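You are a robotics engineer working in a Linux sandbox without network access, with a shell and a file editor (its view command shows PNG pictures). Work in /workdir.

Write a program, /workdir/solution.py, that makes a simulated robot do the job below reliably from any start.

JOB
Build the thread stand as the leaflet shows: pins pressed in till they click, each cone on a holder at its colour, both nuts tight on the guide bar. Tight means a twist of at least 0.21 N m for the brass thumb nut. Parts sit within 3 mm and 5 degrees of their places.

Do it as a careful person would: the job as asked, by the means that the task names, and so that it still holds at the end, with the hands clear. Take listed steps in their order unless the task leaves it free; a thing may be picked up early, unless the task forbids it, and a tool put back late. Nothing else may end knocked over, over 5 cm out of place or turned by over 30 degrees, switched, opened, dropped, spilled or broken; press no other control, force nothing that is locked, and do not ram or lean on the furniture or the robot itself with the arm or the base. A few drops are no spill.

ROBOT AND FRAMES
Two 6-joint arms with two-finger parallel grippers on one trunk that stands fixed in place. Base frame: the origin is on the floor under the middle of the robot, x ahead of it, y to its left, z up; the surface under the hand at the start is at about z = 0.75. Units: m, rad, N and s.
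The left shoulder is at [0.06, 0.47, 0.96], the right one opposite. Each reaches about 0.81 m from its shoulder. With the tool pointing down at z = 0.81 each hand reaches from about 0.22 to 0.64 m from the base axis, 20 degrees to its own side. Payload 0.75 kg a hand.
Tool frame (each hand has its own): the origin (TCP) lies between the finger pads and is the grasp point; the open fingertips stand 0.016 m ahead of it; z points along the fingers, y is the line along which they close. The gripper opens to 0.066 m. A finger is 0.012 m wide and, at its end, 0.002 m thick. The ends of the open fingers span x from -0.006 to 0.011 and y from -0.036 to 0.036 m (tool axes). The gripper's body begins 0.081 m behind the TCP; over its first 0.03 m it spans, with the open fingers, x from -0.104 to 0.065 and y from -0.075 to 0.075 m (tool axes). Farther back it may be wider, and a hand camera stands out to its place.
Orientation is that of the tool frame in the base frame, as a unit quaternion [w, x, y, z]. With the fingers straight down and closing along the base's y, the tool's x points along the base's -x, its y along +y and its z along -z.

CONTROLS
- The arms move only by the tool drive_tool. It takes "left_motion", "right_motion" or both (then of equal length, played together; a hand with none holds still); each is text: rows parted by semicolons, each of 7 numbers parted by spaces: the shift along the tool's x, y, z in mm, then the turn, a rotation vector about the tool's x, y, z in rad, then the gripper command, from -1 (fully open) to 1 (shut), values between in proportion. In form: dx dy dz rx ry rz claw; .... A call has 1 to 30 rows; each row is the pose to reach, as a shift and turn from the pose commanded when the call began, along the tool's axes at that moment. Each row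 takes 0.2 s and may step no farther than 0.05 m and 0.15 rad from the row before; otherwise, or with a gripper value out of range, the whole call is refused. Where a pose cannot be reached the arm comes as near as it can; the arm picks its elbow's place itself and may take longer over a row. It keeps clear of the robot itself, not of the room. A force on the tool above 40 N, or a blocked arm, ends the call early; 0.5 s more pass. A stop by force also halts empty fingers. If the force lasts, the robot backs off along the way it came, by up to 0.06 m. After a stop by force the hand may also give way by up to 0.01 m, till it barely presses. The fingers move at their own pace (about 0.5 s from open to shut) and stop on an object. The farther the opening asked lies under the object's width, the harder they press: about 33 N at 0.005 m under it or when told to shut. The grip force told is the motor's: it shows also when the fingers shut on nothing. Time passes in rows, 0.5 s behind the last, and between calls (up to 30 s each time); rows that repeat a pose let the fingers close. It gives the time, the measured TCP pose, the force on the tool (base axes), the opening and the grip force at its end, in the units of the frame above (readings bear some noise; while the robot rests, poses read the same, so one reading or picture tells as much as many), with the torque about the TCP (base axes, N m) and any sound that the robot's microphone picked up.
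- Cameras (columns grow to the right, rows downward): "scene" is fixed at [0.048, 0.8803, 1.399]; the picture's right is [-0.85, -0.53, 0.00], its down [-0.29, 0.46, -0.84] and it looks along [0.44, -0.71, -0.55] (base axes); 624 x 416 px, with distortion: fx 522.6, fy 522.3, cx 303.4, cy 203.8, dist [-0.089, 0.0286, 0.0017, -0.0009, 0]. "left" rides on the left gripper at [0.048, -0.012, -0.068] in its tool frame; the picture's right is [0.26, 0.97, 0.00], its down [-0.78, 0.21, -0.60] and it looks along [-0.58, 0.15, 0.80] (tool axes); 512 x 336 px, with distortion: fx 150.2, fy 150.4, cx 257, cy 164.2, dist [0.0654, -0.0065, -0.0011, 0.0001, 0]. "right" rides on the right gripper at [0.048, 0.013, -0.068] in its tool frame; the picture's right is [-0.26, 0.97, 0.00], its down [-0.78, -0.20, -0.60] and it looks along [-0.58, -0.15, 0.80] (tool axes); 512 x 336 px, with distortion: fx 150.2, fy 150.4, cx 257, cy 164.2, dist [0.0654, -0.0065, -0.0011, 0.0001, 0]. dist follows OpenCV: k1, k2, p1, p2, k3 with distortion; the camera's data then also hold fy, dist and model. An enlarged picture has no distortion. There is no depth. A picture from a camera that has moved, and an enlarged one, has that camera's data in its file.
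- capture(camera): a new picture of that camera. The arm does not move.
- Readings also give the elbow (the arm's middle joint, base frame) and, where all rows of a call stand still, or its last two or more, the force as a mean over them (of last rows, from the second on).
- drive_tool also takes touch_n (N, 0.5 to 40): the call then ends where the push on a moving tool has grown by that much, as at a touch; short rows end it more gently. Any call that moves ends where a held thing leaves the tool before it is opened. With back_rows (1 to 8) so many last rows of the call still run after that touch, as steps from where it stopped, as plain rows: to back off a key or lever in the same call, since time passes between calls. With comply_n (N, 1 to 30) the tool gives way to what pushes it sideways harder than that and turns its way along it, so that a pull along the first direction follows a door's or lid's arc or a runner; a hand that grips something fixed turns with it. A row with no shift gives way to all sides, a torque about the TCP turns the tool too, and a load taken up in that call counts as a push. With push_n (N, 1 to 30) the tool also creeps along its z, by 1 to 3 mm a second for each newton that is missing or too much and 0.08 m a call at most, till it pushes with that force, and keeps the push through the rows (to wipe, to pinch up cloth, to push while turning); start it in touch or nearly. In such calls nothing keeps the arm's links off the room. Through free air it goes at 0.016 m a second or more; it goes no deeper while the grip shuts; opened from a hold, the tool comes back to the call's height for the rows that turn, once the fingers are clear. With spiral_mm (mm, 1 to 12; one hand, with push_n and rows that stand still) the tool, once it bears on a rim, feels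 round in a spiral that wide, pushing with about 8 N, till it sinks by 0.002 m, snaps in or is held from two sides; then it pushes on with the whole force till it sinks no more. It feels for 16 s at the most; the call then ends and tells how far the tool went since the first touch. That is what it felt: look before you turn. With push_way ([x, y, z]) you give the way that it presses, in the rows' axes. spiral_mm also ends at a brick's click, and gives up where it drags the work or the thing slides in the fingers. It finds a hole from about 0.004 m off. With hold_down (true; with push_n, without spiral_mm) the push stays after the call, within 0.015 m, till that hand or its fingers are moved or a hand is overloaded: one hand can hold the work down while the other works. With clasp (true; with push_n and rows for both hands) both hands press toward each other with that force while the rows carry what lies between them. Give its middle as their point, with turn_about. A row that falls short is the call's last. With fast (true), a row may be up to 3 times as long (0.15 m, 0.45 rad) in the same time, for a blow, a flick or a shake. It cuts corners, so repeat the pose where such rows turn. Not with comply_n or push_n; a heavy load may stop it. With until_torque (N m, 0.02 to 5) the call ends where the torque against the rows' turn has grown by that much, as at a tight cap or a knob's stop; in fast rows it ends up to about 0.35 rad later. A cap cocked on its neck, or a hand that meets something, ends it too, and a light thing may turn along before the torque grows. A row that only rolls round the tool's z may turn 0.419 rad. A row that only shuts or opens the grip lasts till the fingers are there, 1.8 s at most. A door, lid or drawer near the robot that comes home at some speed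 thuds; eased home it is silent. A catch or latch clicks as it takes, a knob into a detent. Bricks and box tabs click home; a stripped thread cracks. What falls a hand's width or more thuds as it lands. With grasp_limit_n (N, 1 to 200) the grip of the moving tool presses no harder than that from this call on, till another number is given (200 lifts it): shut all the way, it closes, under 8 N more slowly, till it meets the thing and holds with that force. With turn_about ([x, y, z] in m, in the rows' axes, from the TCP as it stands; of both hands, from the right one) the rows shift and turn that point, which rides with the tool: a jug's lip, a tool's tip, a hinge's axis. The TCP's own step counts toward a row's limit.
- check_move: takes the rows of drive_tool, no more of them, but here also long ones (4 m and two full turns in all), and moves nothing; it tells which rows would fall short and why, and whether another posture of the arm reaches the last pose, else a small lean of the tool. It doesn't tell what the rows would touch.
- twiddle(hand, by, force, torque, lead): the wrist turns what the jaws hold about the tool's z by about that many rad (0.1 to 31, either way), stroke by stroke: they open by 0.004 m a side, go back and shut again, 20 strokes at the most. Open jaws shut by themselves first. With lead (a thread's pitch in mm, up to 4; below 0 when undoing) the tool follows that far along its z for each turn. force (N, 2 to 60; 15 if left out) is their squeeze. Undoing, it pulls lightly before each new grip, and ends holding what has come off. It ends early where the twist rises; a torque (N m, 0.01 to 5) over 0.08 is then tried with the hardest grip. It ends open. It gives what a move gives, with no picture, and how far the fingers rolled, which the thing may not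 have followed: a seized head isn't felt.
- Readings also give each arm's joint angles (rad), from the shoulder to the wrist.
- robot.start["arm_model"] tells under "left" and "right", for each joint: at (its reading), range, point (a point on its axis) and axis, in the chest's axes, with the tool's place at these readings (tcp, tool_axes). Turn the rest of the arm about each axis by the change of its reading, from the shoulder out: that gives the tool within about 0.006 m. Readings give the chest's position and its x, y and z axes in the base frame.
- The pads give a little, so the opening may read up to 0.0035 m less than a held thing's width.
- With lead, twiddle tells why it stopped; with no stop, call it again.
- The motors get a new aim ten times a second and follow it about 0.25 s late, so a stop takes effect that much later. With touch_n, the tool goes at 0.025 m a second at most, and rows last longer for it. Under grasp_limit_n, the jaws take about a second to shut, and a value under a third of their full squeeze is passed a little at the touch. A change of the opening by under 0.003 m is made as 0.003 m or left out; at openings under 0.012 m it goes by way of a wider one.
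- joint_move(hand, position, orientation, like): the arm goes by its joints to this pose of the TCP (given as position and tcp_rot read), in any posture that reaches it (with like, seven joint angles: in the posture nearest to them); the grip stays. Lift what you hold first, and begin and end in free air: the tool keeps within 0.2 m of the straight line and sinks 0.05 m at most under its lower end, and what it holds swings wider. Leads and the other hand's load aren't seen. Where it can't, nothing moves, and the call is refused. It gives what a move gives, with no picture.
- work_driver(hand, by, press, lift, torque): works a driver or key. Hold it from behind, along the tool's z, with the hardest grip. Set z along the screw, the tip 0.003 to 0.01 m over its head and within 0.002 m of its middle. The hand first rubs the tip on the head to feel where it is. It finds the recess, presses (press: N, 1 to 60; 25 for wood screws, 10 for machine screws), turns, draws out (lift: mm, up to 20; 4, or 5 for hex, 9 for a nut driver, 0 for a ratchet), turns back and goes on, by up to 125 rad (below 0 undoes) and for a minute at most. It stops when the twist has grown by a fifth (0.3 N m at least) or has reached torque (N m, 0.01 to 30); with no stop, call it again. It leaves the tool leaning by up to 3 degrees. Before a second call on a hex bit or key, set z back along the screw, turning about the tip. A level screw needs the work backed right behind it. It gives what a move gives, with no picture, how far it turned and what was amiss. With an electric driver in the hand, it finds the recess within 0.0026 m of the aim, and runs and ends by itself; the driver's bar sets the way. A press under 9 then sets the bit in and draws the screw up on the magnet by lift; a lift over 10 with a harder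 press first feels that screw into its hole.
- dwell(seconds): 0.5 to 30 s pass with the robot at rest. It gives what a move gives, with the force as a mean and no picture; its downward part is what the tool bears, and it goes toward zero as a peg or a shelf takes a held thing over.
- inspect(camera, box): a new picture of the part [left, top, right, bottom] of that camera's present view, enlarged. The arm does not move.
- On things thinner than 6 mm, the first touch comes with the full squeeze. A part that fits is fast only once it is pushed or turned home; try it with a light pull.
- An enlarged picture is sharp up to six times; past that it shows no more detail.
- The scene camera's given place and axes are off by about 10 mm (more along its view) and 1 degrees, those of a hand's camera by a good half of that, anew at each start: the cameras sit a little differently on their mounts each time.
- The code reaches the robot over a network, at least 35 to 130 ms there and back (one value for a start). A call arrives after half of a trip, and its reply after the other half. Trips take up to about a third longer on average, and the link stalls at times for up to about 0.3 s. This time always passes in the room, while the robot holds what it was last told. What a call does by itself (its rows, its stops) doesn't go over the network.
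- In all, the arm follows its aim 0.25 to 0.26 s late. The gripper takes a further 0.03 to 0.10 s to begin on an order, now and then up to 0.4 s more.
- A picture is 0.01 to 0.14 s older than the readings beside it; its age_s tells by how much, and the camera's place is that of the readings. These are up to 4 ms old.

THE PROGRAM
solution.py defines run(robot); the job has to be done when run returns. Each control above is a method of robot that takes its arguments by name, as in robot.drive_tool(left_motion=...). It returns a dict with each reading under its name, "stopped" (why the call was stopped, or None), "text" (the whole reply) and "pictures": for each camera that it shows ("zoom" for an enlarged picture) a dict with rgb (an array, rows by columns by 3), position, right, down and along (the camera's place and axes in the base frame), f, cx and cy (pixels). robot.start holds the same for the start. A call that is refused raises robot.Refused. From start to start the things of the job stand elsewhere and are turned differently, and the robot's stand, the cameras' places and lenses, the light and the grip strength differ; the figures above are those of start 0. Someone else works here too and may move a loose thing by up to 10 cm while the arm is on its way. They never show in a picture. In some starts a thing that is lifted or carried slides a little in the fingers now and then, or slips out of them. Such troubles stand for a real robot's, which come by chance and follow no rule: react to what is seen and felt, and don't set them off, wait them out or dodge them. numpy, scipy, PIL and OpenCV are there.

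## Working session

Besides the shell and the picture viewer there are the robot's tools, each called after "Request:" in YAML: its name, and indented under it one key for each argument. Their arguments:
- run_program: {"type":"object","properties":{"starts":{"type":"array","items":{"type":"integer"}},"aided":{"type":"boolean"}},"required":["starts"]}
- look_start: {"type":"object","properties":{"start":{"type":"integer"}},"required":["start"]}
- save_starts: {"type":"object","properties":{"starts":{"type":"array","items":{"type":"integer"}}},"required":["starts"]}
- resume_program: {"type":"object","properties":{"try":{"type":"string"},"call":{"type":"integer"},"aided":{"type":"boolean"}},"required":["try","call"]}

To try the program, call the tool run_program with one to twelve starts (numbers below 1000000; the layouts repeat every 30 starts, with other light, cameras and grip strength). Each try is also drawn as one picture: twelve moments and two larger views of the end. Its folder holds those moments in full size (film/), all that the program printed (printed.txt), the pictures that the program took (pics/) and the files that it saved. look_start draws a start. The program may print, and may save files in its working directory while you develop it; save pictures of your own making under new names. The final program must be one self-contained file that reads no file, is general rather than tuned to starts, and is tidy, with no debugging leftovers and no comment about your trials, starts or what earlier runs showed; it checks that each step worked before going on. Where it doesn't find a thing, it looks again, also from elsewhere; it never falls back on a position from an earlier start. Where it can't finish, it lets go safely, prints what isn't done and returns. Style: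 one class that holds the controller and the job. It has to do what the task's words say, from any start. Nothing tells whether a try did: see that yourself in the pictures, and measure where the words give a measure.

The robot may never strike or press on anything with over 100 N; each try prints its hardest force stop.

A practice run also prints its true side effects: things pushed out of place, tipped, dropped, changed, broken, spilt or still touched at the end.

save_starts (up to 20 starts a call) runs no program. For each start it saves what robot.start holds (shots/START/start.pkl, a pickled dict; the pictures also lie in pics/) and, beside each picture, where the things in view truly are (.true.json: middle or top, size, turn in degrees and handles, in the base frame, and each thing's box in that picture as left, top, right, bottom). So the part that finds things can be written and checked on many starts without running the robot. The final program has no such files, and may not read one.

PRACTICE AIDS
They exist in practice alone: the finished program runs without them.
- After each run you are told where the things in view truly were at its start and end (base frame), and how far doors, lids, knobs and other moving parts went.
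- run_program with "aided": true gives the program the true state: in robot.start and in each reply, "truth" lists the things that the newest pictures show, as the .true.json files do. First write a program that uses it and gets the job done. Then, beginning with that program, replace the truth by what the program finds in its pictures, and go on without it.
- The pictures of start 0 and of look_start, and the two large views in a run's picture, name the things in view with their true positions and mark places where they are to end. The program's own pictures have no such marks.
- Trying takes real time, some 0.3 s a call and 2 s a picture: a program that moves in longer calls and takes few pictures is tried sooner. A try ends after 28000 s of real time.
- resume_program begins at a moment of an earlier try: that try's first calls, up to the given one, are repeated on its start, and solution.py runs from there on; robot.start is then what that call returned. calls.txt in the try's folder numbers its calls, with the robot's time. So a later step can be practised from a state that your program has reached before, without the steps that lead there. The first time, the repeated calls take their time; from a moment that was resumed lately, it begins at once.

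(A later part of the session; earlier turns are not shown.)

```bash
cd /workdir && wc -l src/*.py && cat mk.sh && cat src/a1_head.py && cat src/b_arm.py
```

```text
  253 src/a1_head.py
  214 src/a2_shapes.py
   99 src/a3_space.py
  135 src/a4_maps.py
  223 src/b_arm.py
  236 src/c_plan.py
  204 src/d0_survey.py
  333 src/d_handle.py
   98 src/e_base.py
  108 src/f_job.py
 1903 total
#!/bin/bash
# usage: mk.sh dev/eN.py ["python settings"]
cd /workdir; (cat $(ls src/*.py | grep -v '/z') dev/t_common.py; echo "$2"; cat $1 dev/t_run.py) > solution.py; python3 -m py_compile solution.py; python3 -m pyflakes solution.py 2>/dev/null | head
"""Builds the thread stand of the leaflet with two arms, guided by the hand cameras.

Poses are 4 x 4 matrices in the robot's base frame, lengths are in metres.
"""
from contextlib import suppress
from itertools import product
from types import SimpleNamespace

import cv2
import numpy as np
from scipy import ndimage
from scipy.optimize import least_squares
from scipy.spatial.distance import cdist
from scipy.spatial.transform import Rotation

HANDS = ("left", "right")
TABLE = 0.75
UP = np.array([0.0, 0.0, 1.0])
DOWN = np.diag([-1.0, 1.0, -1.0])
OPEN = 0.066
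SAFE_HEIGHT = 0.878

# The arms: readings of the six real joints, and how far each trails its aim
# (rad per N m of weight; rad of friction; rad of friction per N m).
JOINTS = [0, 1, 3, 4, 5, 6]
SAG = np.array([0, 2.55, 2.6, 18, 10, 0]) / 1000
FRICTION = np.array([2.5, 3.2, 3.2, 3.0, 3.6, 3.3]) / 1000
LOAD_FRICTION = np.array([0, 1.5, 1.6, 5, 6, 0]) / 1000
UPPER_ARM, FOREARM, HAND_LENGTH = 0.306, 0.3, 0.2

# Corners of a finger in the tool's frame (mm), y counted from its gripping face.
FINGER = [(x, y, z) for z, half, thick in ((17, 7.5, 4), (-20, 14, 18), (-45, 20, 39), (-62, 22, 39))
          for x in (-half, half) for y in (-0.5, thick)]

# The stand's base, in its own frame: x along it, z up from the table.
PLATE = np.array([0.155, 0.067, 0.016])
HOLES = np.array([[x, -0.013, 0.016] for x in (-0.108, -0.036, 0.036, 0.108)])
MARKS = HOLES * [1, 0, 1] + [0, -0.056, 0]
SOCKETS = np.array([[x, 0.047, 0.056] for x in (-0.135, 0.135)])

# Where the foot of each part is to end, in the base's frame and in the leaflet's order.
SEATS = {"pin": HOLES - UP * 0.010, "holder": HOLES, "cone": HOLES + UP * 0.004, "mast": SOCKETS - UP * 0.04,
         "bar": SOCKETS.mean(0, keepdims=True) + UP * 0.146, "nut": SOCKETS + UP * 0.154}

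# Ways to hold each kind of part, the best first: the height above its foot in mm, and the lean of the
# fingers from its axis in degrees. SHIFTS are further holds that only serve to turn a part over.
HOLDS = {"pin": [(64, 20), (64, 10), (64, 30), (60, 38), (55, 46), (50, 55)],
         "holder": [(34, lean) for lean in (5, -5, 15, 25, 35, 45)],
         "cone": [(84, lean) for lean in (5, -5, 15, 25, 35, 45)],
         "mast": [(137, 15), (138, 5), (132, 23), (124, 30)],
         "bar": [(13, lean) for lean in (0, 10, 20, 30, 40)],
         "nut": [(21, lean) for lean in (0, 10, 20, 30, 40)],
         "socket": [(-9, lean) for lean in (10, 0, 20, 30, 40, 48)]}
ROLLS = {"bar": (8, -8, 16, -16)}
SHIFTS = {"cone": [(72, lean * way) for lean in (45, 55, 65, 80, 97, 115, 130) for way in (1, -1)]}

# spins: in how many turns a part is the same; width: what the fingers hold; opening: their gap round it;
# rise: the lift that frees it; depth: how far it slides into its seat; sure: the share of its edges
# that a picture of it shows at least; play: how far it may turn between the pads.
KINDS = {name: SimpleNamespace(**dict(zip("spins width opening rise depth sure play".split(), row))) for name, *row in (
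    ("pin", 24, 0.012, 0.032, 0.04, 0.010, 0.45, 0.02),
    ("holder", 24, 0.033, 0.056, 0.03, 0.070, 0.62, 0.04),
    ("cone", 24, 0.044, 0.064, 0.03, 0.066, 0.55, 0.04),
    ("mast", 4, 0.014, 0.036, 0.055, 0.040, 0.42, 0.008),
    ("bar", 2, 0.024, 0.036, 0.03, 0.020, 0.55, 0.02),
    ("nut", 24, 0.027, 0.046, 0.03, 0.012, 0.6, 0.04),
    ("socket", 4, 0.028, 0.054, 0.04, 0.0, 0.0, 0.0))}


def rotation(vector):
    return cv2.Rodrigues(np.array(vector, float))[0]


def rotvec(matrix):
    return Rotation.from_matrix(matrix[:3, :3]).as_rotvec()


def pose(rot=np.eye(3), place=(0, 0, 0)):
    out = np.eye(4)
    out[:3, :3], out[:3, 3] = rot, place
    return out


def from_twist(six):
    return pose(rotation(six[3:6]), six[:3])


def to_twist(matrix):
    return np.r_[matrix[:3, 3], rotvec(matrix)]


def inverse(matrix):
    return pose(matrix[:3, :3].T, -matrix[:3, :3].T @ matrix[:3, 3])


def apply(matrix, points):
    return np.asarray(points) @ matrix[:3, :3].T + matrix[:3, 3]


def shifted(matrix, shift):
    return pose(matrix[:3, :3], matrix[:3, 3] + shift)


def flat_pose(x, y, yaw, z=TABLE):
    return pose(rotation(UP * yaw), (x, y, z))


def heading(matrix):
    return np.arctan2(matrix[1, 0], matrix[0, 0])


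def wrap(angle):
    return (angle + np.pi) % (2 * np.pi) - np.pi


def unit(vector):
    return vector / (np.linalg.norm(vector, axis=-1, keepdims=True) + 1e-12)


def square_up(matrix):
    u, _, vt = np.linalg.svd(matrix)
    return u @ vt


def hand_rotation(yaw, pitch=0.0):
    """Fingers down, the camera looking towards yaw, the fingers leaning that way by pitch."""
    return rotation(UP * yaw) @ rotation([0, -pitch, 0]) @ DOWN


def flattened(matrix):
    return flat_pose(*matrix[:2, 3], heading(matrix))


def tilt_of(matrix):
    return np.arccos(np.clip(matrix[2, 2], -1, 1))


def blend(a, b, t):
    """The pose a share t of the way from a to b."""
    turn = rotvec(b[:3, :3] @ a[:3, :3].T)
    return pose(rotation(turn * t) @ a[:3, :3], a[:3, 3] + t * (b[:3, 3] - a[:3, 3]))


def project(view, points, camera=None):
    """Pixels at which points show in a view."""
    local = apply(inverse(view.pose if camera is None else camera), points)
    depth = np.maximum(local[..., 2], 1e-4)
    x, y = local[..., 0] / depth, local[..., 1] / depth
    k1, k2, p1, p2 = view.dist[:4]
    r2 = np.minimum(x * x + y * y, 5)
    gain = 1 + k1 * r2 + k2 * r2 * r2
    return np.stack([view.f * (x * gain + 2 * p1 * x * y + p2 * (r2 + 2 * x * x)) + view.cx,
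                     view.fy * (y * gain + p1 * (r2 + 2 * y * y) + 2 * p2 * x * y) + view.cy], -1)


def rays(view, pixels):
    lens = np.array([[view.f, 0, view.cx], [0, view.fy, view.cy], [0, 0, 1]])
    flat = cv2.undistortPointsIter(np.array(pixels, float).reshape(-1, 1, 2), lens, view.dist,
                                   None, None, (3, 30, 1e-8))[:, 0]
    return unit(np.c_[flat, np.ones(len(flat))]) @ view.pose[:3, :3].T


def on_level(view, pixels, z):
    """Where the rays through pixels meet the level z."""
    way, eye = rays(view, pixels), view.pose[:3, 3]
    return eye + way * ((z - eye[2]) / np.minimum(way[:, 2], -1e-3))[:, None]


def in_picture(view, pixels, margin=3):
    size = np.array(view.rgb.shape[1::-1])
    return ((pixels > margin) & (pixels < size - 1 - margin)).all(-1)


def sample(image, pixels):
    grid = np.asarray(pixels, np.float32)
    single = grid.ndim == 2
    grid = np.ascontiguousarray(grid[:, None] if single else grid)
    out = cv2.remap(image, grid, None, cv2.INTER_LINEAR, borderMode=cv2.BORDER_REPLICATE)
    return out[:, 0] if single else out


def line_edge(a, b, count, margin=0.12):
    """An edge is an array of rows: a point on it and its direction there."""
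    a, b = np.array(a, float), np.array(b, float)
    share = np.linspace(margin, 1 - margin, count)[:, None]
    return np.c_[a + (b - a) * share, np.tile(unit(b - a), (count, 1))]


def box_edge(centre, half, counts, sense=1, margin=0.15):
    """A level rectangle; with sense 1 its inside lies to the left, seen from above."""
    corners = np.array(centre) + np.array([[-1, -1, 0], [1, -1, 0], [1, 1, 0], [-1, 1, 0]]) * [*half[:2], 0]
    sides = [line_edge(corners[i], corners[(i + 1) % 4], counts[i % 2], margin) for i in range(4)]
    return np.vstack(sides) * [1, 1, 1, sense, sense, sense]


def ring_edge(centre, radius, count, sense=1):
    """A level circle; with sense 1 its inside lies to the left, seen from above."""
    angle = np.arange(count) * 2 * np.pi / count
    out = np.c_[np.cos(angle), np.sin(angle), 0 * angle]
    return np.c_[np.array(centre) + radius * out, sense * np.cross(UP, out)]


def moved_edge(matrix, edge):
    return np.c_[apply(matrix, edge[:, :3]), edge[:, 3:] @ matrix[:3, :3].T]


def edge_pixels(view, edge, camera=None):
    """An edge's pixels, and its normals there, which point to its left."""
    pixels = project(view, edge[:, :3], camera)
    along = unit(project(view, edge[:, :3] + 1e-4 * edge[:, 3:], camera) - pixels)
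    return pixels, np.c_[along[:, 1], -along[:, 0]]


def find_steps(image, pixels, normals, reach):
    """The steepest rise of the image along each normal (of a colour image: its steepest change)."""
    offsets = np.arange(-reach - 2, reach + 2.01, 0.5)
    along = np.c_[-normals[:, 1], normals[:, 0]]
    grid = pixels[:, None] + normals[:, None] * offsets[None, :, None]
    profile = sum(sample(image, grid + k * along[:, None]) for k in (-1, 0, 1)) / 3
    slope = 2 * ndimage.gaussian_filter1d(profile, 1.6, axis=1, order=1)
    if slope.ndim == 3:
        slope = np.linalg.norm(slope, axis=2)
    peak = np.zeros(slope.shape, bool)
    peak[:, 4:-4] = (slope[:, 4:-4] >= slope[:, 3:-5]) & (slope[:, 4:-4] >= slope[:, 5:-3])
    score = np.maximum(slope, 0) * peak * np.exp(-0.5 * (offsets / reach) ** 2)
    best = np.clip(score.argmax(1), 1, len(offsets) - 2)
    row = np.arange(len(pixels))
    before, top, after = slope[row, best - 1], slope[row, best], slope[row, best + 1]
    strength = top * (score[row, best] > 0)
    fine = np.clip(0.25 * (before - after) / np.minimum(before - 2 * top + after, -1e-6), -0.5, 0.5)
    return pixels + normals * (offsets[best] + fine)[:, None], strength


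def base_edges():
    """The edges of the base, with its light faces to their left."""
    edges = [box_edge((0, 0, PLATE[2]), PLATE, (30, 14), margin=0.04)]
    edges += [box_edge(mark, (0.01985, 0.00685), (6, 4), -1) for mark in MARKS]
    edges += [ring_edge(hole, 0.0036, 16, -1) for hole in HOLES]
    for socket in SOCKETS:
        edges += [box_edge(socket, (0.014, 0.014), (7, 7)), box_edge(socket, (0.0073, 0.0073), (5, 5), -1)]
    return np.vstack(edges)


BASE_EDGES = base_edges()


class Unfinished(Exception):
    """A step of the job could not be done."""


class Setback(Unfinished):
    """A step went wrong in a way that another try may put right."""


class ThreadStandBuilder:
    """The controller of both arms, and the job."""

    def __init__(self, robot):
        self.robot = robot
        self.reading = robot.start
        self.arms = {hand: self.new_arm(hand) for hand in HANDS}
        self.base, self.base_lost = None, False
        self.random = np.random.default_rng(0)
        self.parts, self.fixtures = [], []
        self.sightings, self.stations = [], []
        self.free = self.zone = None
        self.clicks = 0

    # ---------------------------------------------------------------- kinematics

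    def new_arm(self, hand):
        start = self.robot.start
        model = start["arm_model"][hand]
        chest = pose(square_up(np.array(start["chest axes"]).T), start["chest position"])
        tool = chest @ pose(square_up(np.array(model["tool_axes"]).T), model["tcp"])
        picture = start["pictures"][hand]
        return SimpleNamespace(
            hand=hand, side=1 if hand == "left" else -1, rest_tool=tool,
            rest=np.array(model["at"])[JOINTS], limits=np.array(model["range"])[JOINTS],
            points=apply(chest, np.array(model["point"])[JOINTS]),
            axes=unit(np.array(model["axis"])[JOINTS]) @ chest[:3, :3].T,
            nominal_mount=inverse(self.read_tool(hand)) @ self.read_camera(picture),
            mount=np.zeros(6), offsets=np.zeros(6), sense=np.zeros(6), aim=None, opening=OPEN,
            white=np.full(3, np.percentile(picture["rgb"].min(2), 97)), held=None, in_hand=None, parked=False)

    def read_tool(self, hand):
        w, x, y, z = self.reading[hand + "_tcp_rot"]
        return pose(Rotation.from_quat([x, y, z, w]).as_matrix(), self.reading[hand + "_position"])

    @staticmethod
    def read_camera(picture):
        axes = np.array([picture["right"], picture["down"], picture["along"]]).T
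        return pose(square_up(axes), picture["position"])

    @staticmethod
    def chain(arm, angles):
        """The tool's pose at these joint angles, with a point on each joint's axis, and the axes."""
        rot, place, points, axes = np.eye(3), np.zeros(3), [], []
        for point, axis, turn in zip(arm.points, arm.axes, angles - arm.rest):
            points.append(rot @ point + place)
            axes.append(rot @ axis)
            rot = rot @ rotation(axis * turn)
            place = points[-1] - rot @ point
        return pose(rot, place) @ arm.rest_tool, np.array(points), np.array(axes)

    def solve(self, arm, target, angles):
        """The joint angles near the given ones that put the tool at target, or None."""
        for _ in range(30):
            tool, points, axes = self.chain(arm, angles)
            error = np.r_[target[:3, 3] - tool[:3, 3], rotvec(target[:3, :3] @ tool[:3, :3].T)]
            if np.abs(error).max() < 2e-6:
                return angles
            jacobian = np.c_[np.cross(axes, tool[:3, 3] - points), axes].T
            step = np.linalg.solve(jacobian.T @ jacobian + 1e-7 * np.eye(6), jacobian.T @ error)
            angles = angles + step * min(1.0, 0.5 / np.abs(step).max())
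        return None

    def motor_angles(self, arm, tool=None):
        """The motors' angles, finer than they are read, from a read pose of the tool."""
        coarse = np.array(self.reading[arm.hand + "_joint angles"])[JOINTS]
        fine = self.solve(arm, self.read_tool(arm.hand) if tool is None else tool, coarse)
        return coarse if fine is None else fine

    def tool(self, arm):
        """Where the tool truly is."""
        return self.chain(arm, self.motor_angles(arm) + arm.offsets)[0]

    def lag(self, arm, angles, sense, push=0.0):
        """How far the joints rest from their aims after moving in the given senses, pushing down so hard."""
        tool, points, axes = self.chain(arm, angles)
        weights = [(7.85, (points[1] + points[2]) / 2, 2), (7.85, (points[2] + points[4]) / 2, 3),
                   (8.83, apply(tool, (0.005, 0, -0.11)), 6), (-push, tool[:3, 3], 6)]
        torque = np.zeros(6)
        for weight, centre, joints in weights:
            torque[:joints] += (axes * np.cross(centre - points, -weight * UP)).sum(1)[:joints]
        return SAG * torque - sense * (FRICTION + LOAD_FRICTION * np.abs(torque))

    # ---------------------------------------------------------------- motion

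    def call(self, control, **arguments):
        reply = getattr(self.robot, control)(**arguments)
        if "left_position" in reply:
            self.reading = reply
            self.clicks += "snap" in reply["text"]
        return reply

    def gap(self, arm):
        return self.reading[arm.hand + "_finger_gap"]

    def grips(self, arm, kind):
        return 0.55 * KINDS[kind].width < self.gap(arm) < KINDS[kind].width + 0.011

    def force(self, arm):
        return np.array(self.reading.get(arm.hand + "_mean force") or self.reading[arm.hand + "_ft_force"])

    @staticmethod
    def rows(arm, twists, gap=None):
        claw = 1 - 2 * (arm.opening if gap is None else gap) / OPEN
        text = "; ".join(" ".join(f"{value:.5f}" for value in (*(row[:3] * 1000), *row[3:], claw)) for row in twists)
        return {arm.hand + "_motion": text}

    def guess_aim(self, arm):
        """Estimates the pose that is commanded from where the joints have come to rest."""
        angles = self.motor_angles(arm)
        arm.aim = self.chain(arm, angles - self.lag(arm, angles, arm.sense))[0]

    def lead(self, arm, path, pushes=None):
        """The poses to command for a path of true poses, leading each joint by its sag and friction."""
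        if arm.aim is None:
            self.guess_aim(arm)
        angles, sense, steps = self.motor_angles(arm), arm.sense, []
        for target, push in zip(path, np.zeros(len(path)) if pushes is None else pushes):
            solved = self.solve(arm, target, angles + arm.offsets)
            if solved is None:
                raise Setback(f"the {arm.hand} arm does not reach {np.round(target[:3, 3], 3)}")
            step = solved - arm.offsets - angles
            sense = np.clip(sense + step / 0.001, -1, 1)
            angles = angles + step
            steps.append(self.chain(arm, angles - self.lag(arm, angles, sense, push))[0])
        arm.sense = sense
        return steps

    def play(self, arms, aims, **options):
        """Commands a list of poses to each of the arms, in step."""
        queue = list(zip(*aims))
        while queue:
            rows = [np.zeros((len(arms), 6))]
            while queue and len(rows) <= 30:
                row = np.array([to_twist(inverse(arm.aim) @ aim) for arm, aim in zip(arms, queue[0])])
                if len(rows) > 1 and np.linalg.norm(row[:, 3:], axis=1).max() > 2.8:
                    break
                parts = np.ceil((np.linalg.norm((row - rows[-1]).reshape(-1, 2, 3), axis=2) / [0.049, 0.145]).max())
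                rows.append(rows[-1] + (row - rows[-1]) / max(parts, 1))
                if parts <= 1:
                    queue.pop(0)
            motions = {}
            for arm, twists in zip(arms, np.swapaxes(rows[1:], 0, 1)):
                motions.update(self.rows(arm, twists))
                arm.aim = arm.aim @ from_twist(twists[-1])
            reply = self.call("drive_tool", **motions, **options)
            if reply["stopped"] or "out of reach" in reply["text"]:
                for arm in arms:
                    arm.aim = None
                raise Setback(f"a move was cut short: {reply['stopped'] or 'out of reach'}")
            for arm in arms:
                if arm.held is not None and not self.grips(arm, arm.held.kind):
                    raise Setback(f"the {arm.held.kind} has slipped from the fingers")

    def follow(self, arm, path, pushes=None, **options):
        """Drives through true poses, one a row."""
        self.play([arm], [self.lead(arm, path, pushes)], **options)

    def line(self, start, target, step):
        turn = np.linalg.norm(rotvec(inverse(start) @ target))
        count = int(np.ceil(max(np.linalg.norm(target[:3, 3] - start[:3, 3]) / step, turn / 0.1) - 1e-3))
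        return [blend(start, target, t) for t in eased(count + (count > 1))]

    def move(self, arm, *targets, step=0.035, **options):
        """Straight lines through the targets."""
        path = [self.tool(arm)]
        for target in targets:
            path += self.line(path[-1], target, step)
        self.follow(arm, path[1:] or path, **options)
        self.note_rest(arm)

    def note_rest(self, arm):
        """After a move through free air, draws the tracked aim towards what the joints show."""
        tracked = arm.aim
        self.guess_aim(arm)
        far = np.abs(to_twist(inverse(tracked) @ arm.aim) / [1, 1, 1, 3, 3, 3]).max() > 0.008
        arm.aim = blend(tracked, arm.aim, 1.0 if far else 0.3)

    def grip(self, arm, gap, **options):
        """Opens or shuts the fingers to a gap."""
        arm.opening = gap
        return self.call("drive_tool", **self.rows(arm, [np.zeros(6)] * 3), **options)

    # ---------------------------------------------------------------- pictures

    def camera(self, arm, angles, offsets=None, mount=None):
        offsets, mount = (arm.offsets, arm.mount) if offsets is None else (offsets, mount)
        return self.chain(arm, angles + offsets)[0] @ from_twist(mount) @ arm.nominal_mount

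    def view_of(self, arm, picture, angles, gap):
        """A picture of a hand's camera with its lens and its true pose."""
        return SimpleNamespace(
            picture=picture, rgb=picture["rgb"].astype(np.float32), f=picture["f"], fy=picture.get("fy", picture["f"]),
            cx=picture["cx"], cy=picture["cy"], dist=np.array(picture.get("dist", np.zeros(5)), float),
            angles=angles, pose=self.camera(arm, angles), tool=self.chain(arm, angles + arm.offsets)[0],
            gap=gap, arm=arm, white=arm.white)

    def lens(self, arm):
        """A hand's camera as it stands now, without taking a picture."""
        return self.view_of(arm, self.robot.start["pictures"][arm.hand], self.motor_angles(arm), self.gap(arm))

    def view(self, arm, box=None):
        """Takes a picture, or an enlarged one of a box in it."""
        if box is None:
            picture = self.robot.capture(camera=arm.hand)["pictures"][arm.hand]
        else:
            picture = self.robot.inspect(camera=arm.hand, box=[int(v) for v in box])["pictures"]["zoom"]
        angles = self.motor_angles(arm, self.read_camera(picture) @ inverse(arm.nominal_mount))
        return self.view_of(arm, picture, angles, self.gap(arm))

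    def zoom(self, arm, points, margin=0.006):
        """A picture enlarged as far as it can be to show the points."""
        lens = self.lens(arm)
        size = np.array(lens.rgb.shape[1::-1], float)
        border = lens.f * margin / np.linalg.norm(points - lens.pose[:3, 3], axis=1)[:, None]
        pixels = project(lens, points)
        low, high = np.clip((pixels - border).min(0), 0, size), np.clip((pixels + border).max(0), 0, size)
        half = size / 2 * max(((high - low) / size).max(), 1 / 6)
        if half[0] > 0.45 * size[0]:
            return self.view(arm)
        middle = np.clip((low + high) / 2, half, size - half)
        return self.view(arm, np.r_[middle - half, middle + half])
```

```bash
cd /workdir && cat src/d_handle.py
```

```text
    # ---------------------------------------------------------------- close looks

    def close_view(self, arm, part, guess, margin, span=(0, 1)):
        """A picture of the span of a part's height, as large as it can be."""
        shape = SHAPES[part.kind]
        edge, _ = usable_edges(self.lens(arm), shape, guess, self.balls([part]))
        level = apply(inverse(guess), edge[:, :3])[:, 2] / shape.height
        points = edge[(level > span[0] - 0.01) & (level < span[1] + 0.01), :3]
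        return self.zoom(arm, points, margin) if len(points) > 8 else self.view(arm)

    def locate(self, arm, part, spread):
        """Measures where a part lies that is believed to be within about spread of its known pose."""
        view, loose = self.close_view(arm, part, part.pose, 0.004 + 2 * spread), part.kind in ("holder", "cone")
        frame, sink = pose(place=middle_of(part.kind, part.pose)), min(spread, 0.004 if loose else 0.002)
        fits = [fit_shape([view], SHAPES[part.kind], part.pose, frame, (spread, spread, sink, tilt, tilt, tilt + 0.01),
                          self.balls([part])) for tilt in (0.01, 0.1)[:1 + loose]]
        fit = fits[-1] if fits[-1].share > fits[0].share + 0.05 else fits[0]
        if fit.share < KINDS[part.kind].sure:
            self.lose(part)
            raise Setback(f"a {part.kind} is not where it was")
        part.pose = fit.pose

    def look_in_hand(self, arm, views=None):
        """Measures how the held part lies between the fingers, and returns its pose."""
        part, tool = arm.held, self.tool(arm)
        guess, play, best = tool @ arm.in_hand, KINDS[part.kind].play, None
        views = views or [self.close_view(arm, part, guess, 0.008, (0, 0.6 if part.kind == "mast" else 1))]
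        for slide, turn in ((1, 1), (1 if part.kind == "mast" else 4, 4)):
            spread = (0.0015 * slide, 0.0007, 0.0015 * slide, play, turn * max(1.5 * play, 0.03), play)
            fit = fit_shape(views, SHAPES[part.kind], guess, tool, spread, self.balls())
            if best is None or fit.share > best.share + 0.06:
                best = fit
            if best.share > 0.75:
                break
        if best.share > 0.45:
            arm.in_hand = inverse(tool) @ best.pose
        return tool @ arm.in_hand

    def screens(self, arm):
        """The balls that hide things from a hand's camera."""
        if arm.held is None:
            return self.balls()
        return np.vstack([self.balls(), moved_balls(self.tool(arm) @ arm.in_hand, BALLS[arm.held.kind])])

    def see_base(self, arm, near):
        """Takes the base to be where this camera sees it now, and returns the view."""
        view = self.view(arm)
        for doubt in (1, 2.5):
            fit = fit_base(view, flattened(self.base), pose(place=near),
                           doubt * np.array([0.003, 0.003, 0.002, 0.012, 0.012, 0.02]),
                           (10 * doubt, 6 * doubt, 4, 2, 2), self.screens(arm))
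            if fit.count > 8 and fit.share > 0.5:
                self.set_base(fit.pose)
                return view
            if fit.tried < 20:
                return view
        self.base_lost = True
        raise Setback("the base is not where it was")

    def see_foot(self, arm, mouth):
        """Measures the held part's foot and the base round a mouth in one close picture."""
        spot, foot = apply(self.base, mouth), self.tool(arm) @ arm.in_hand
        view = self.zoom(arm, np.array([spot, *apply(foot, [(0, 0, 0), (0, 0, 0.04)])]), 0.018)
        self.look_in_hand(arm, [self.view(arm), view] if arm.held.kind == "mast" else [view])
        fit = fit_base(view, self.base, pose(place=spot), (0.001, 0.001, 0, 0, 0, 0.005), (8, 4, 3), self.screens(arm))
        if fit.count > 5:
            self.set_base(fit.pose)
        return view

    def see_stud(self, arm, tip):
        """Where a stud's tip truly is, in the base's frame."""
        guess = self.base @ pose(place=tip)
        view = self.zoom(arm, apply(guess, [(0, 0, 0), (0, 0, -0.012)]), 0.014)
        held = moved_balls(self.tool(arm) @ arm.in_hand, BALLS["nut"])
        fit = fit_shape([view], SHAPES["stud"], guess, guess, (0.002, 0.002, 0.0003, 0.003, 0.003, 0), held)
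        return apply(inverse(self.base), fit.pose[:3, 3]) if fit.share > 0.5 else tip

    # ---------------------------------------------------------------- taking and letting go

    def settle(self, arm, target, within=0.001, tries=2):
        """Moves to a pose, and again if it is not there."""
        for _ in range(tries):
            if np.linalg.norm((self.tool(arm) - target)[:3, 3] * [1, 1, 0.6]) > within:
                self.move(arm, target, step=0.015)

    def hover(self, arm, target, z):
        """A pose at the height z from which the camera sees what is to be taken at target."""
        back = 0.6 * (z - target[2, 3]) * target[:3, 2] * [1, 1, 0] / target[2, 2]
        return self.raised(arm, shifted(target, back), z)

    def take(self, part, leg):
        """Grasps a part as planned for a leg of its way, and lifts it free."""
        arm, grasp = leg.arm, leg.grasp
        kind, planned, balls = KINDS[part.kind], part.pose, moved_balls(part.pose, BALLS[part.kind])
        low = max((balls[:, 2] + balls[:, 3]).max() + 0.035, (planned @ grasp)[2, 3] + 0.05)
        arm.opening = kind.opening
        self.travel(arm, self.hover(arm, planned @ grasp, max(low, SAFE_HEIGHT + 0.018)))
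        self.review(self.view(arm) if part.seat is None else self.see_base(arm, planned[:3, 3]))
        self.locate(arm, part, 0.005)
        if low < SAFE_HEIGHT:
            self.move(arm, self.hover(arm, part.pose @ grasp, low))
            self.locate(arm, part, 0.002)
        if np.abs(to_twist(inverse(planned) @ part.pose) / [1, 1, 1, 12, 12, 12]).max() > 0.016:
            part.pose = settled(part.kind, part.pose)
            raise Setback(f"a {part.kind} lies otherwise than it seemed")
        target = part.pose @ grasp
        self.move(arm, self.hover(arm, target, (low + target[2, 3]) / 2), target, step=0.02)
        self.settle(arm, target)
        before = self.tool(arm)
        self.grip(arm, 0)
        if not self.grips(arm, part.kind):
            raise Setback(f"the fingers have missed a {part.kind}")
        rise = kind.rise if part.seat is None else kind.depth + 0.014
        arm.held, part.seat = part, None
        arm.in_hand = shifted(inverse(leg.square), apply(inverse(before), target[:3, 3]) * [1, 0, 1])
        self.move(arm, shifted(self.tool(arm), UP * rise), step=0.012)
        self.look_in_hand(arm)

    def holding(self, arm, place, above=0.0):
        """The tool's pose that puts the held part at a place, or so far above it."""
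        return shifted(place, UP * above) @ inverse(arm.in_hand)

    def let_go(self, arm, opening, rise):
        """Eases off, opens the fingers and draws them up."""
        self.move(arm, self.tool(arm))
        if arm.held is not None:
            arm.held.pose, arm.held = self.tool(arm) @ arm.in_hand, None
        self.grip(arm, opening)
        self.move(arm, self.hover(arm, self.tool(arm), self.tool(arm)[2, 3] + rise), step=0.02)

    def set_down(self, arm, place):
        """Puts the held part on the table."""
        part = arm.held
        self.travel(arm, self.holding(arm, place, 0.03))
        self.look_in_hand(arm)
        self.move(arm, self.holding(arm, place, 0.005), self.holding(arm, place, -0.002), step=0.008)
        self.let_go(arm, KINDS[part.kind].opening, 0.06)
        part.pose = settled(part.kind, shifted(place, (part.pose - place)[:3, 3] * [1, 1, 0]))
        self.locate(arm, part, 0.003)
        part.pose = settled(part.kind, part.pose)

    # ---------------------------------------------------------------- starting parts into their seats

    def peck(self, arm, target, depth):
        """Lifts the tool a little, brings it over target and lowers it lightly. Returns how far it sank."""
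        here, heights = self.tool(arm), np.arange(0.005, -depth - 1e-4, -0.001)
        path = [shifted(here, UP * (target[2, 3] + 0.004 - here[2, 3]))] + [shifted(target, UP * z) for z in heights]
        self.follow(arm, path, pushes=np.r_[np.zeros(len(path) - 2), 1, 2])
        return target[2, 3] - self.tool(arm)[2, 3]

    def feel_down(self, arm, depth):
        """Lowers the tool a little at a time until it bears on something."""
        start, before = self.tool(arm), 0
        for z in np.arange(0.004, depth, 0.004):
            self.follow(arm, [shifted(start, -UP * (z - 0.002)), shifted(start, -UP * z)])
            sunk = (start - self.tool(arm))[2, 3]
            if z - sunk > 0.003 and sunk - before < 0.002 and z > 0.005:
                return
            before = sunk
        raise Setback(f"the {arm.held.kind} meets nothing where it should")

    def enter_pin(self, arm, seat):
        """Pecks at a hole with the held pin, seeing each time by how much it has missed."""
        mouth = shifted(seat, UP * KINDS["pin"].depth)
        self.travel(arm, self.holding(arm, self.base @ mouth, 0.014))
        self.see_base(arm, apply(self.base, mouth[:3, 3]))
        self.see_foot(arm, mouth[:3, 3])
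        self.move(arm, self.holding(arm, self.base @ mouth, 0.007))
        self.see_foot(arm, mouth[:3, 3])
        lead = np.zeros(3)
        for attempt in range(14):
            scatter = self.random.normal(size=3) * [1, 1, 0] * 0.0001 * max(attempt - 3, 0)
            self.peck(arm, shifted(self.holding(arm, self.base @ mouth), lead + scatter), 0.003)
            eye = self.see_foot(arm, mouth[:3, 3]).pose[:3, 3]
            foot, spot = apply(self.tool(arm), arm.in_hand[:3, 3]), apply(self.base, mouth[:3, 3])
            if foot[2] < spot[2] - 0.0014 and np.linalg.norm((foot - spot)[:2]) < 0.0025:
                return
            lead -= 0.5 * (eye + (foot - eye) * (spot[2] - eye[2]) / (foot[2] - eye[2]) - spot - scatter)
        raise Setback("a pin does not find its hole")

    def enter_over(self, arm, seat):
        """Starts the held holder or cone over a pin, or the held nut over a stud."""
        kind = arm.held.kind
        tip = shifted(seat, UP * KINDS[kind].depth)
        self.travel(arm, self.holding(arm, self.base @ tip, 0.034 if kind == "nut" else 0.014))
        self.see_base(arm, apply(self.base, tip[:3, 3]))
        self.look_in_hand(arm)
        if kind == "nut":
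            tip[:3, 3] = self.see_stud(arm, tip[:3, 3])
        self.move(arm, self.holding(arm, self.base @ tip, 0.006), step=0.015)
        for attempt in range(12):
            scatter = self.random.normal(size=3) * [1, 1, 0] * min(0.0004 * attempt, 0.0018)
            self.peck(arm, shifted(self.holding(arm, self.base @ tip), scatter), 0.006)
            if (self.look_in_hand(arm) - self.base @ tip)[2, 3] < -0.003:
                return
        raise Setback(f"a {kind} does not go on")

    def enter_mast(self, arm, seat):
        """Dips one corner of the held mast into a socket, draws it to the walls, and rights the mast."""
        mouth = seat[:3, 3] + UP * KINDS["mast"].depth
        towards = np.sign(apply(inverse(self.base @ pose(place=mouth)), arm.points[1])) * [1, 1, 0]

        def leaning(degrees, short, z):
            rot = rotation(np.cross(UP, towards) * np.radians(degrees))
            foot = mouth + towards * (0.0073 - short / 1000) + UP * z / 1000 - rot @ (towards * 0.007)
            return self.holding(arm, self.base @ pose(rot @ seat[:3, :3], foot))

        def sunk(degrees):
            return leaning(degrees, 0, 0)[2, 3] - self.tool(arm)[2, 3]

        self.travel(arm, leaning(0, 7, 16))
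        self.see_base(arm, apply(self.base, mouth))
        for _ in range(4):
            self.see_foot(arm, mouth)
            self.move(arm, leaning(0, 7, 9))
            self.feel_down(arm, 0.03)
            arm.in_hand = arm.in_hand @ pose(place=UP * (leaning(0, 7, 0) - self.tool(arm))[2, 3])
            self.move(arm, leaning(0, 7, 8), leaning(7, 10, 8))
            self.see_foot(arm, mouth)
            self.move(arm, leaning(7, 10, 6))
            self.follow(arm, [leaning(7, 2.5 + 2 * z, z) for z in (3.5, 3, 2.5, 2)])
            self.see_foot(arm, mouth)
            self.follow(arm, [leaning(7, max(2.5 + 2 * z, -2.4), z) for z in (*np.arange(1, -2.6, -0.5), -3.5, -4.5, -5.5, -6)])
            self.see_foot(arm, mouth)
            if sunk(7) > 0.0012:
                self.follow(arm, [leaning(7 * (1 - t), 2 * t - 1.7, -6 - 6 * t) for t in np.linspace(0.1, 1, 10)])
                if sunk(0) > 0.007:
                    return
            self.move(arm, shifted(self.tool(arm), UP * 0.02), leaning(0, 7, 16))
        raise Setback("a mast does not go into its socket")

    def enter_bar(self, arm, seat):
        """Pecks with the held bar until each of its holes is on a stud."""
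        tips, on = SEATS["nut"] + UP * KINDS["nut"].depth, np.zeros(2, bool)

        def lying(ends):
            along = unit(ends[1] - ends[0])
            across = unit(np.cross(UP, along))
            rot = np.c_[along, across, np.cross(along, across)] @ seat[:3, :3]
            return self.holding(arm, self.base @ pose(rot, ends.mean(0)))

        self.travel(arm, lying(tips + UP * 0.015))
        self.see_base(arm, apply(self.base, tips.mean(0)))
        self.look_in_hand(arm)
        for attempt in range(40):
            spots = tips + self.random.normal(size=(2, 3)) * [1, 1, 0] * min(0.0002 * attempt, 0.0012) * ~on[:, None]
            spots[:, 0] = tips[:, 0] + (spots - tips)[:, 0].sum() / np.sqrt(2 - on.sum())
            path = [lying(spots + UP * np.where(on, -8, z)[:, None] / 1000) for z in (5, 5, 4, 3, 2, 1, -1, -3, -5)]
            self.follow(arm, [shifted(path[0], (self.tool(arm) - path[0])[:3, 3] * [1, 1, 0])] + path)
            ends = apply(inverse(self.base) @ self.look_in_hand(arm) @ pose(seat[:3, :3].T), SOCKETS * [1, 0, 0])
            on = (ends - tips)[:, 2] < -0.0025
            if on.all():
                return
        raise Setback("the bar does not go on the studs")

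    # ---------------------------------------------------------------- bringing parts home

    def lower(self, arm, seat):
        """Slides the held part down to its seat."""
        if arm.held.kind == "cone":
            self.move(arm, self.holding(arm, self.base @ seat, 0.012), step=0.012)
            self.see_base(arm, apply(self.base, seat[:3, 3]))
            self.look_in_hand(arm)
            self.settle(arm, self.holding(arm, self.base @ seat, 0.004), 0.0008, 3)
        for beyond in (0.003, 0.008):
            self.move(arm, self.holding(arm, self.base @ seat, -beyond), step=0.008)
            if (self.tool(arm) - self.holding(arm, self.base @ seat))[2, 3] < 0.001 + beyond / 2:
                return
        raise Setback(f"a {arm.held.kind} sticks above its seat")

    def push_pin(self, arm, seat):
        """Pushes the held pin into its hole as hard as the grip bears. Returns whether it clicked."""
        clicks, start = self.clicks, self.tool(arm)
        end = shifted(start, UP * (self.holding(arm, self.base @ seat) - start)[2, 3])
        self.follow(arm, [blend(start, end, min(t / 6, 1)) for t in range(1, 10)], pushes=np.linspace(2, 14, 9))
        return self.clicks > clicks

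    def upright_hand(self, part, spot, gap, leans):
        """The arm and the turn of its hand that best bring the fingers down on a spot of a part."""
        turns = list(product(np.arange(24) * np.pi / 12, np.radians(leans)))
        tools, costs = np.array([pose(hand_rotation(*turn), spot) for turn in turns]), []
        for arm in self.arms.values():
            change = [np.linalg.norm(rotvec(inverse(self.tool(arm)) @ tool)) for tool in tools]
            costs.append(self.tool_costs(arm, tools, gap, self.balls([part]), 0.035) + 0.3 * np.array(change)
                         + (np.array(turns)[:, 1] / 0.2) ** 2 + arm.parked)
        hand, turn = np.unravel_index(np.argmin(costs), np.shape(costs))
        if np.isinf(costs[hand][turn]):
            raise Unfinished(f"a {part.kind} is out of reach")
        return self.arms[HANDS[hand]], tools[turn, :3, :3]

    def press_pin(self, part):
        """Presses a pin home with the tips of the shut fingers."""
        height = UP * SHAPES["pin"].height
        arm, rot = self.upright_hand(part, apply(part.pose, height) + UP * 0.016, 0, (0, 10, 20, 30))
        tip = rot @ [np.clip(-20 * rot[2, 0], -1, 1) * 0.005, 0, 0.016]
        clicks, arm.opening, far = self.clicks, 0, arm.parked
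        self.travel(arm, pose(rot, apply(part.pose, height) - tip + UP * 0.022))
        if far:
            self.see_base(arm, part.pose[:3, 3])
        self.locate(arm, part, 0.003)
        touch = pose(rot, apply(part.pose, height) - tip)
        self.move(arm, shifted(touch, UP * 0.004), step=0.01)
        self.settle(arm, shifted(touch, UP * 0.004), 0.0015)
        for low, high in ((0, 22), (24, 34)):
            if self.clicks == clicks:
                self.follow(arm, [shifted(touch, -UP * 0.003)] * 7, pushes=np.linspace(low, high, 7))
        self.move(arm, shifted(touch, UP * 0.003), shifted(touch, UP * 0.03), step=0.015)
        part.done = self.clicks > clicks
        if part.done:
            part.pose = self.seat_stop("pin", part.seat).pose

    def tighten(self, part, seat):
        """Spins a nut down its stud until it is tight."""
        arm, rot = self.upright_hand(part, apply(self.base @ seat, UP * 0.025), KINDS["nut"].opening, (0,))
        tight = False
        for _ in range(9):
            arm.opening = KINDS["nut"].opening
            self.travel(arm, pose(rot, part.pose[:3, 3] + UP * 0.055))
            self.see_base(arm, part.pose[:3, 3])
            self.locate(arm, part, 0.002)
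            if tight and (part.pose - self.base @ seat)[2, 3] < 0.0025:
                return
            target = pose(rot, part.pose[:3, 3] + UP * 0.0225)
            self.move(arm, target, step=0.015)
            self.settle(arm, target)
            reply = self.call("twiddle", hand=arm.hand, by=20, force=15, torque=0.3, lead=1.0)
            tight, arm.aim, arm.opening = "torque asked for" in reply["text"], None, OPEN
            part.pose = shifted(part.pose, -UP * 0.001)
            clear, roll = shifted(self.tool(arm), UP * 0.03), self.motor_angles(arm)[5]
            self.move(arm, clear)
            self.follow(arm, [clear @ pose(rotation(-UP * roll * t)) for t in eased(int(abs(roll) / 0.09) + 1)])
        raise Setback("a nut does not come tight")
```

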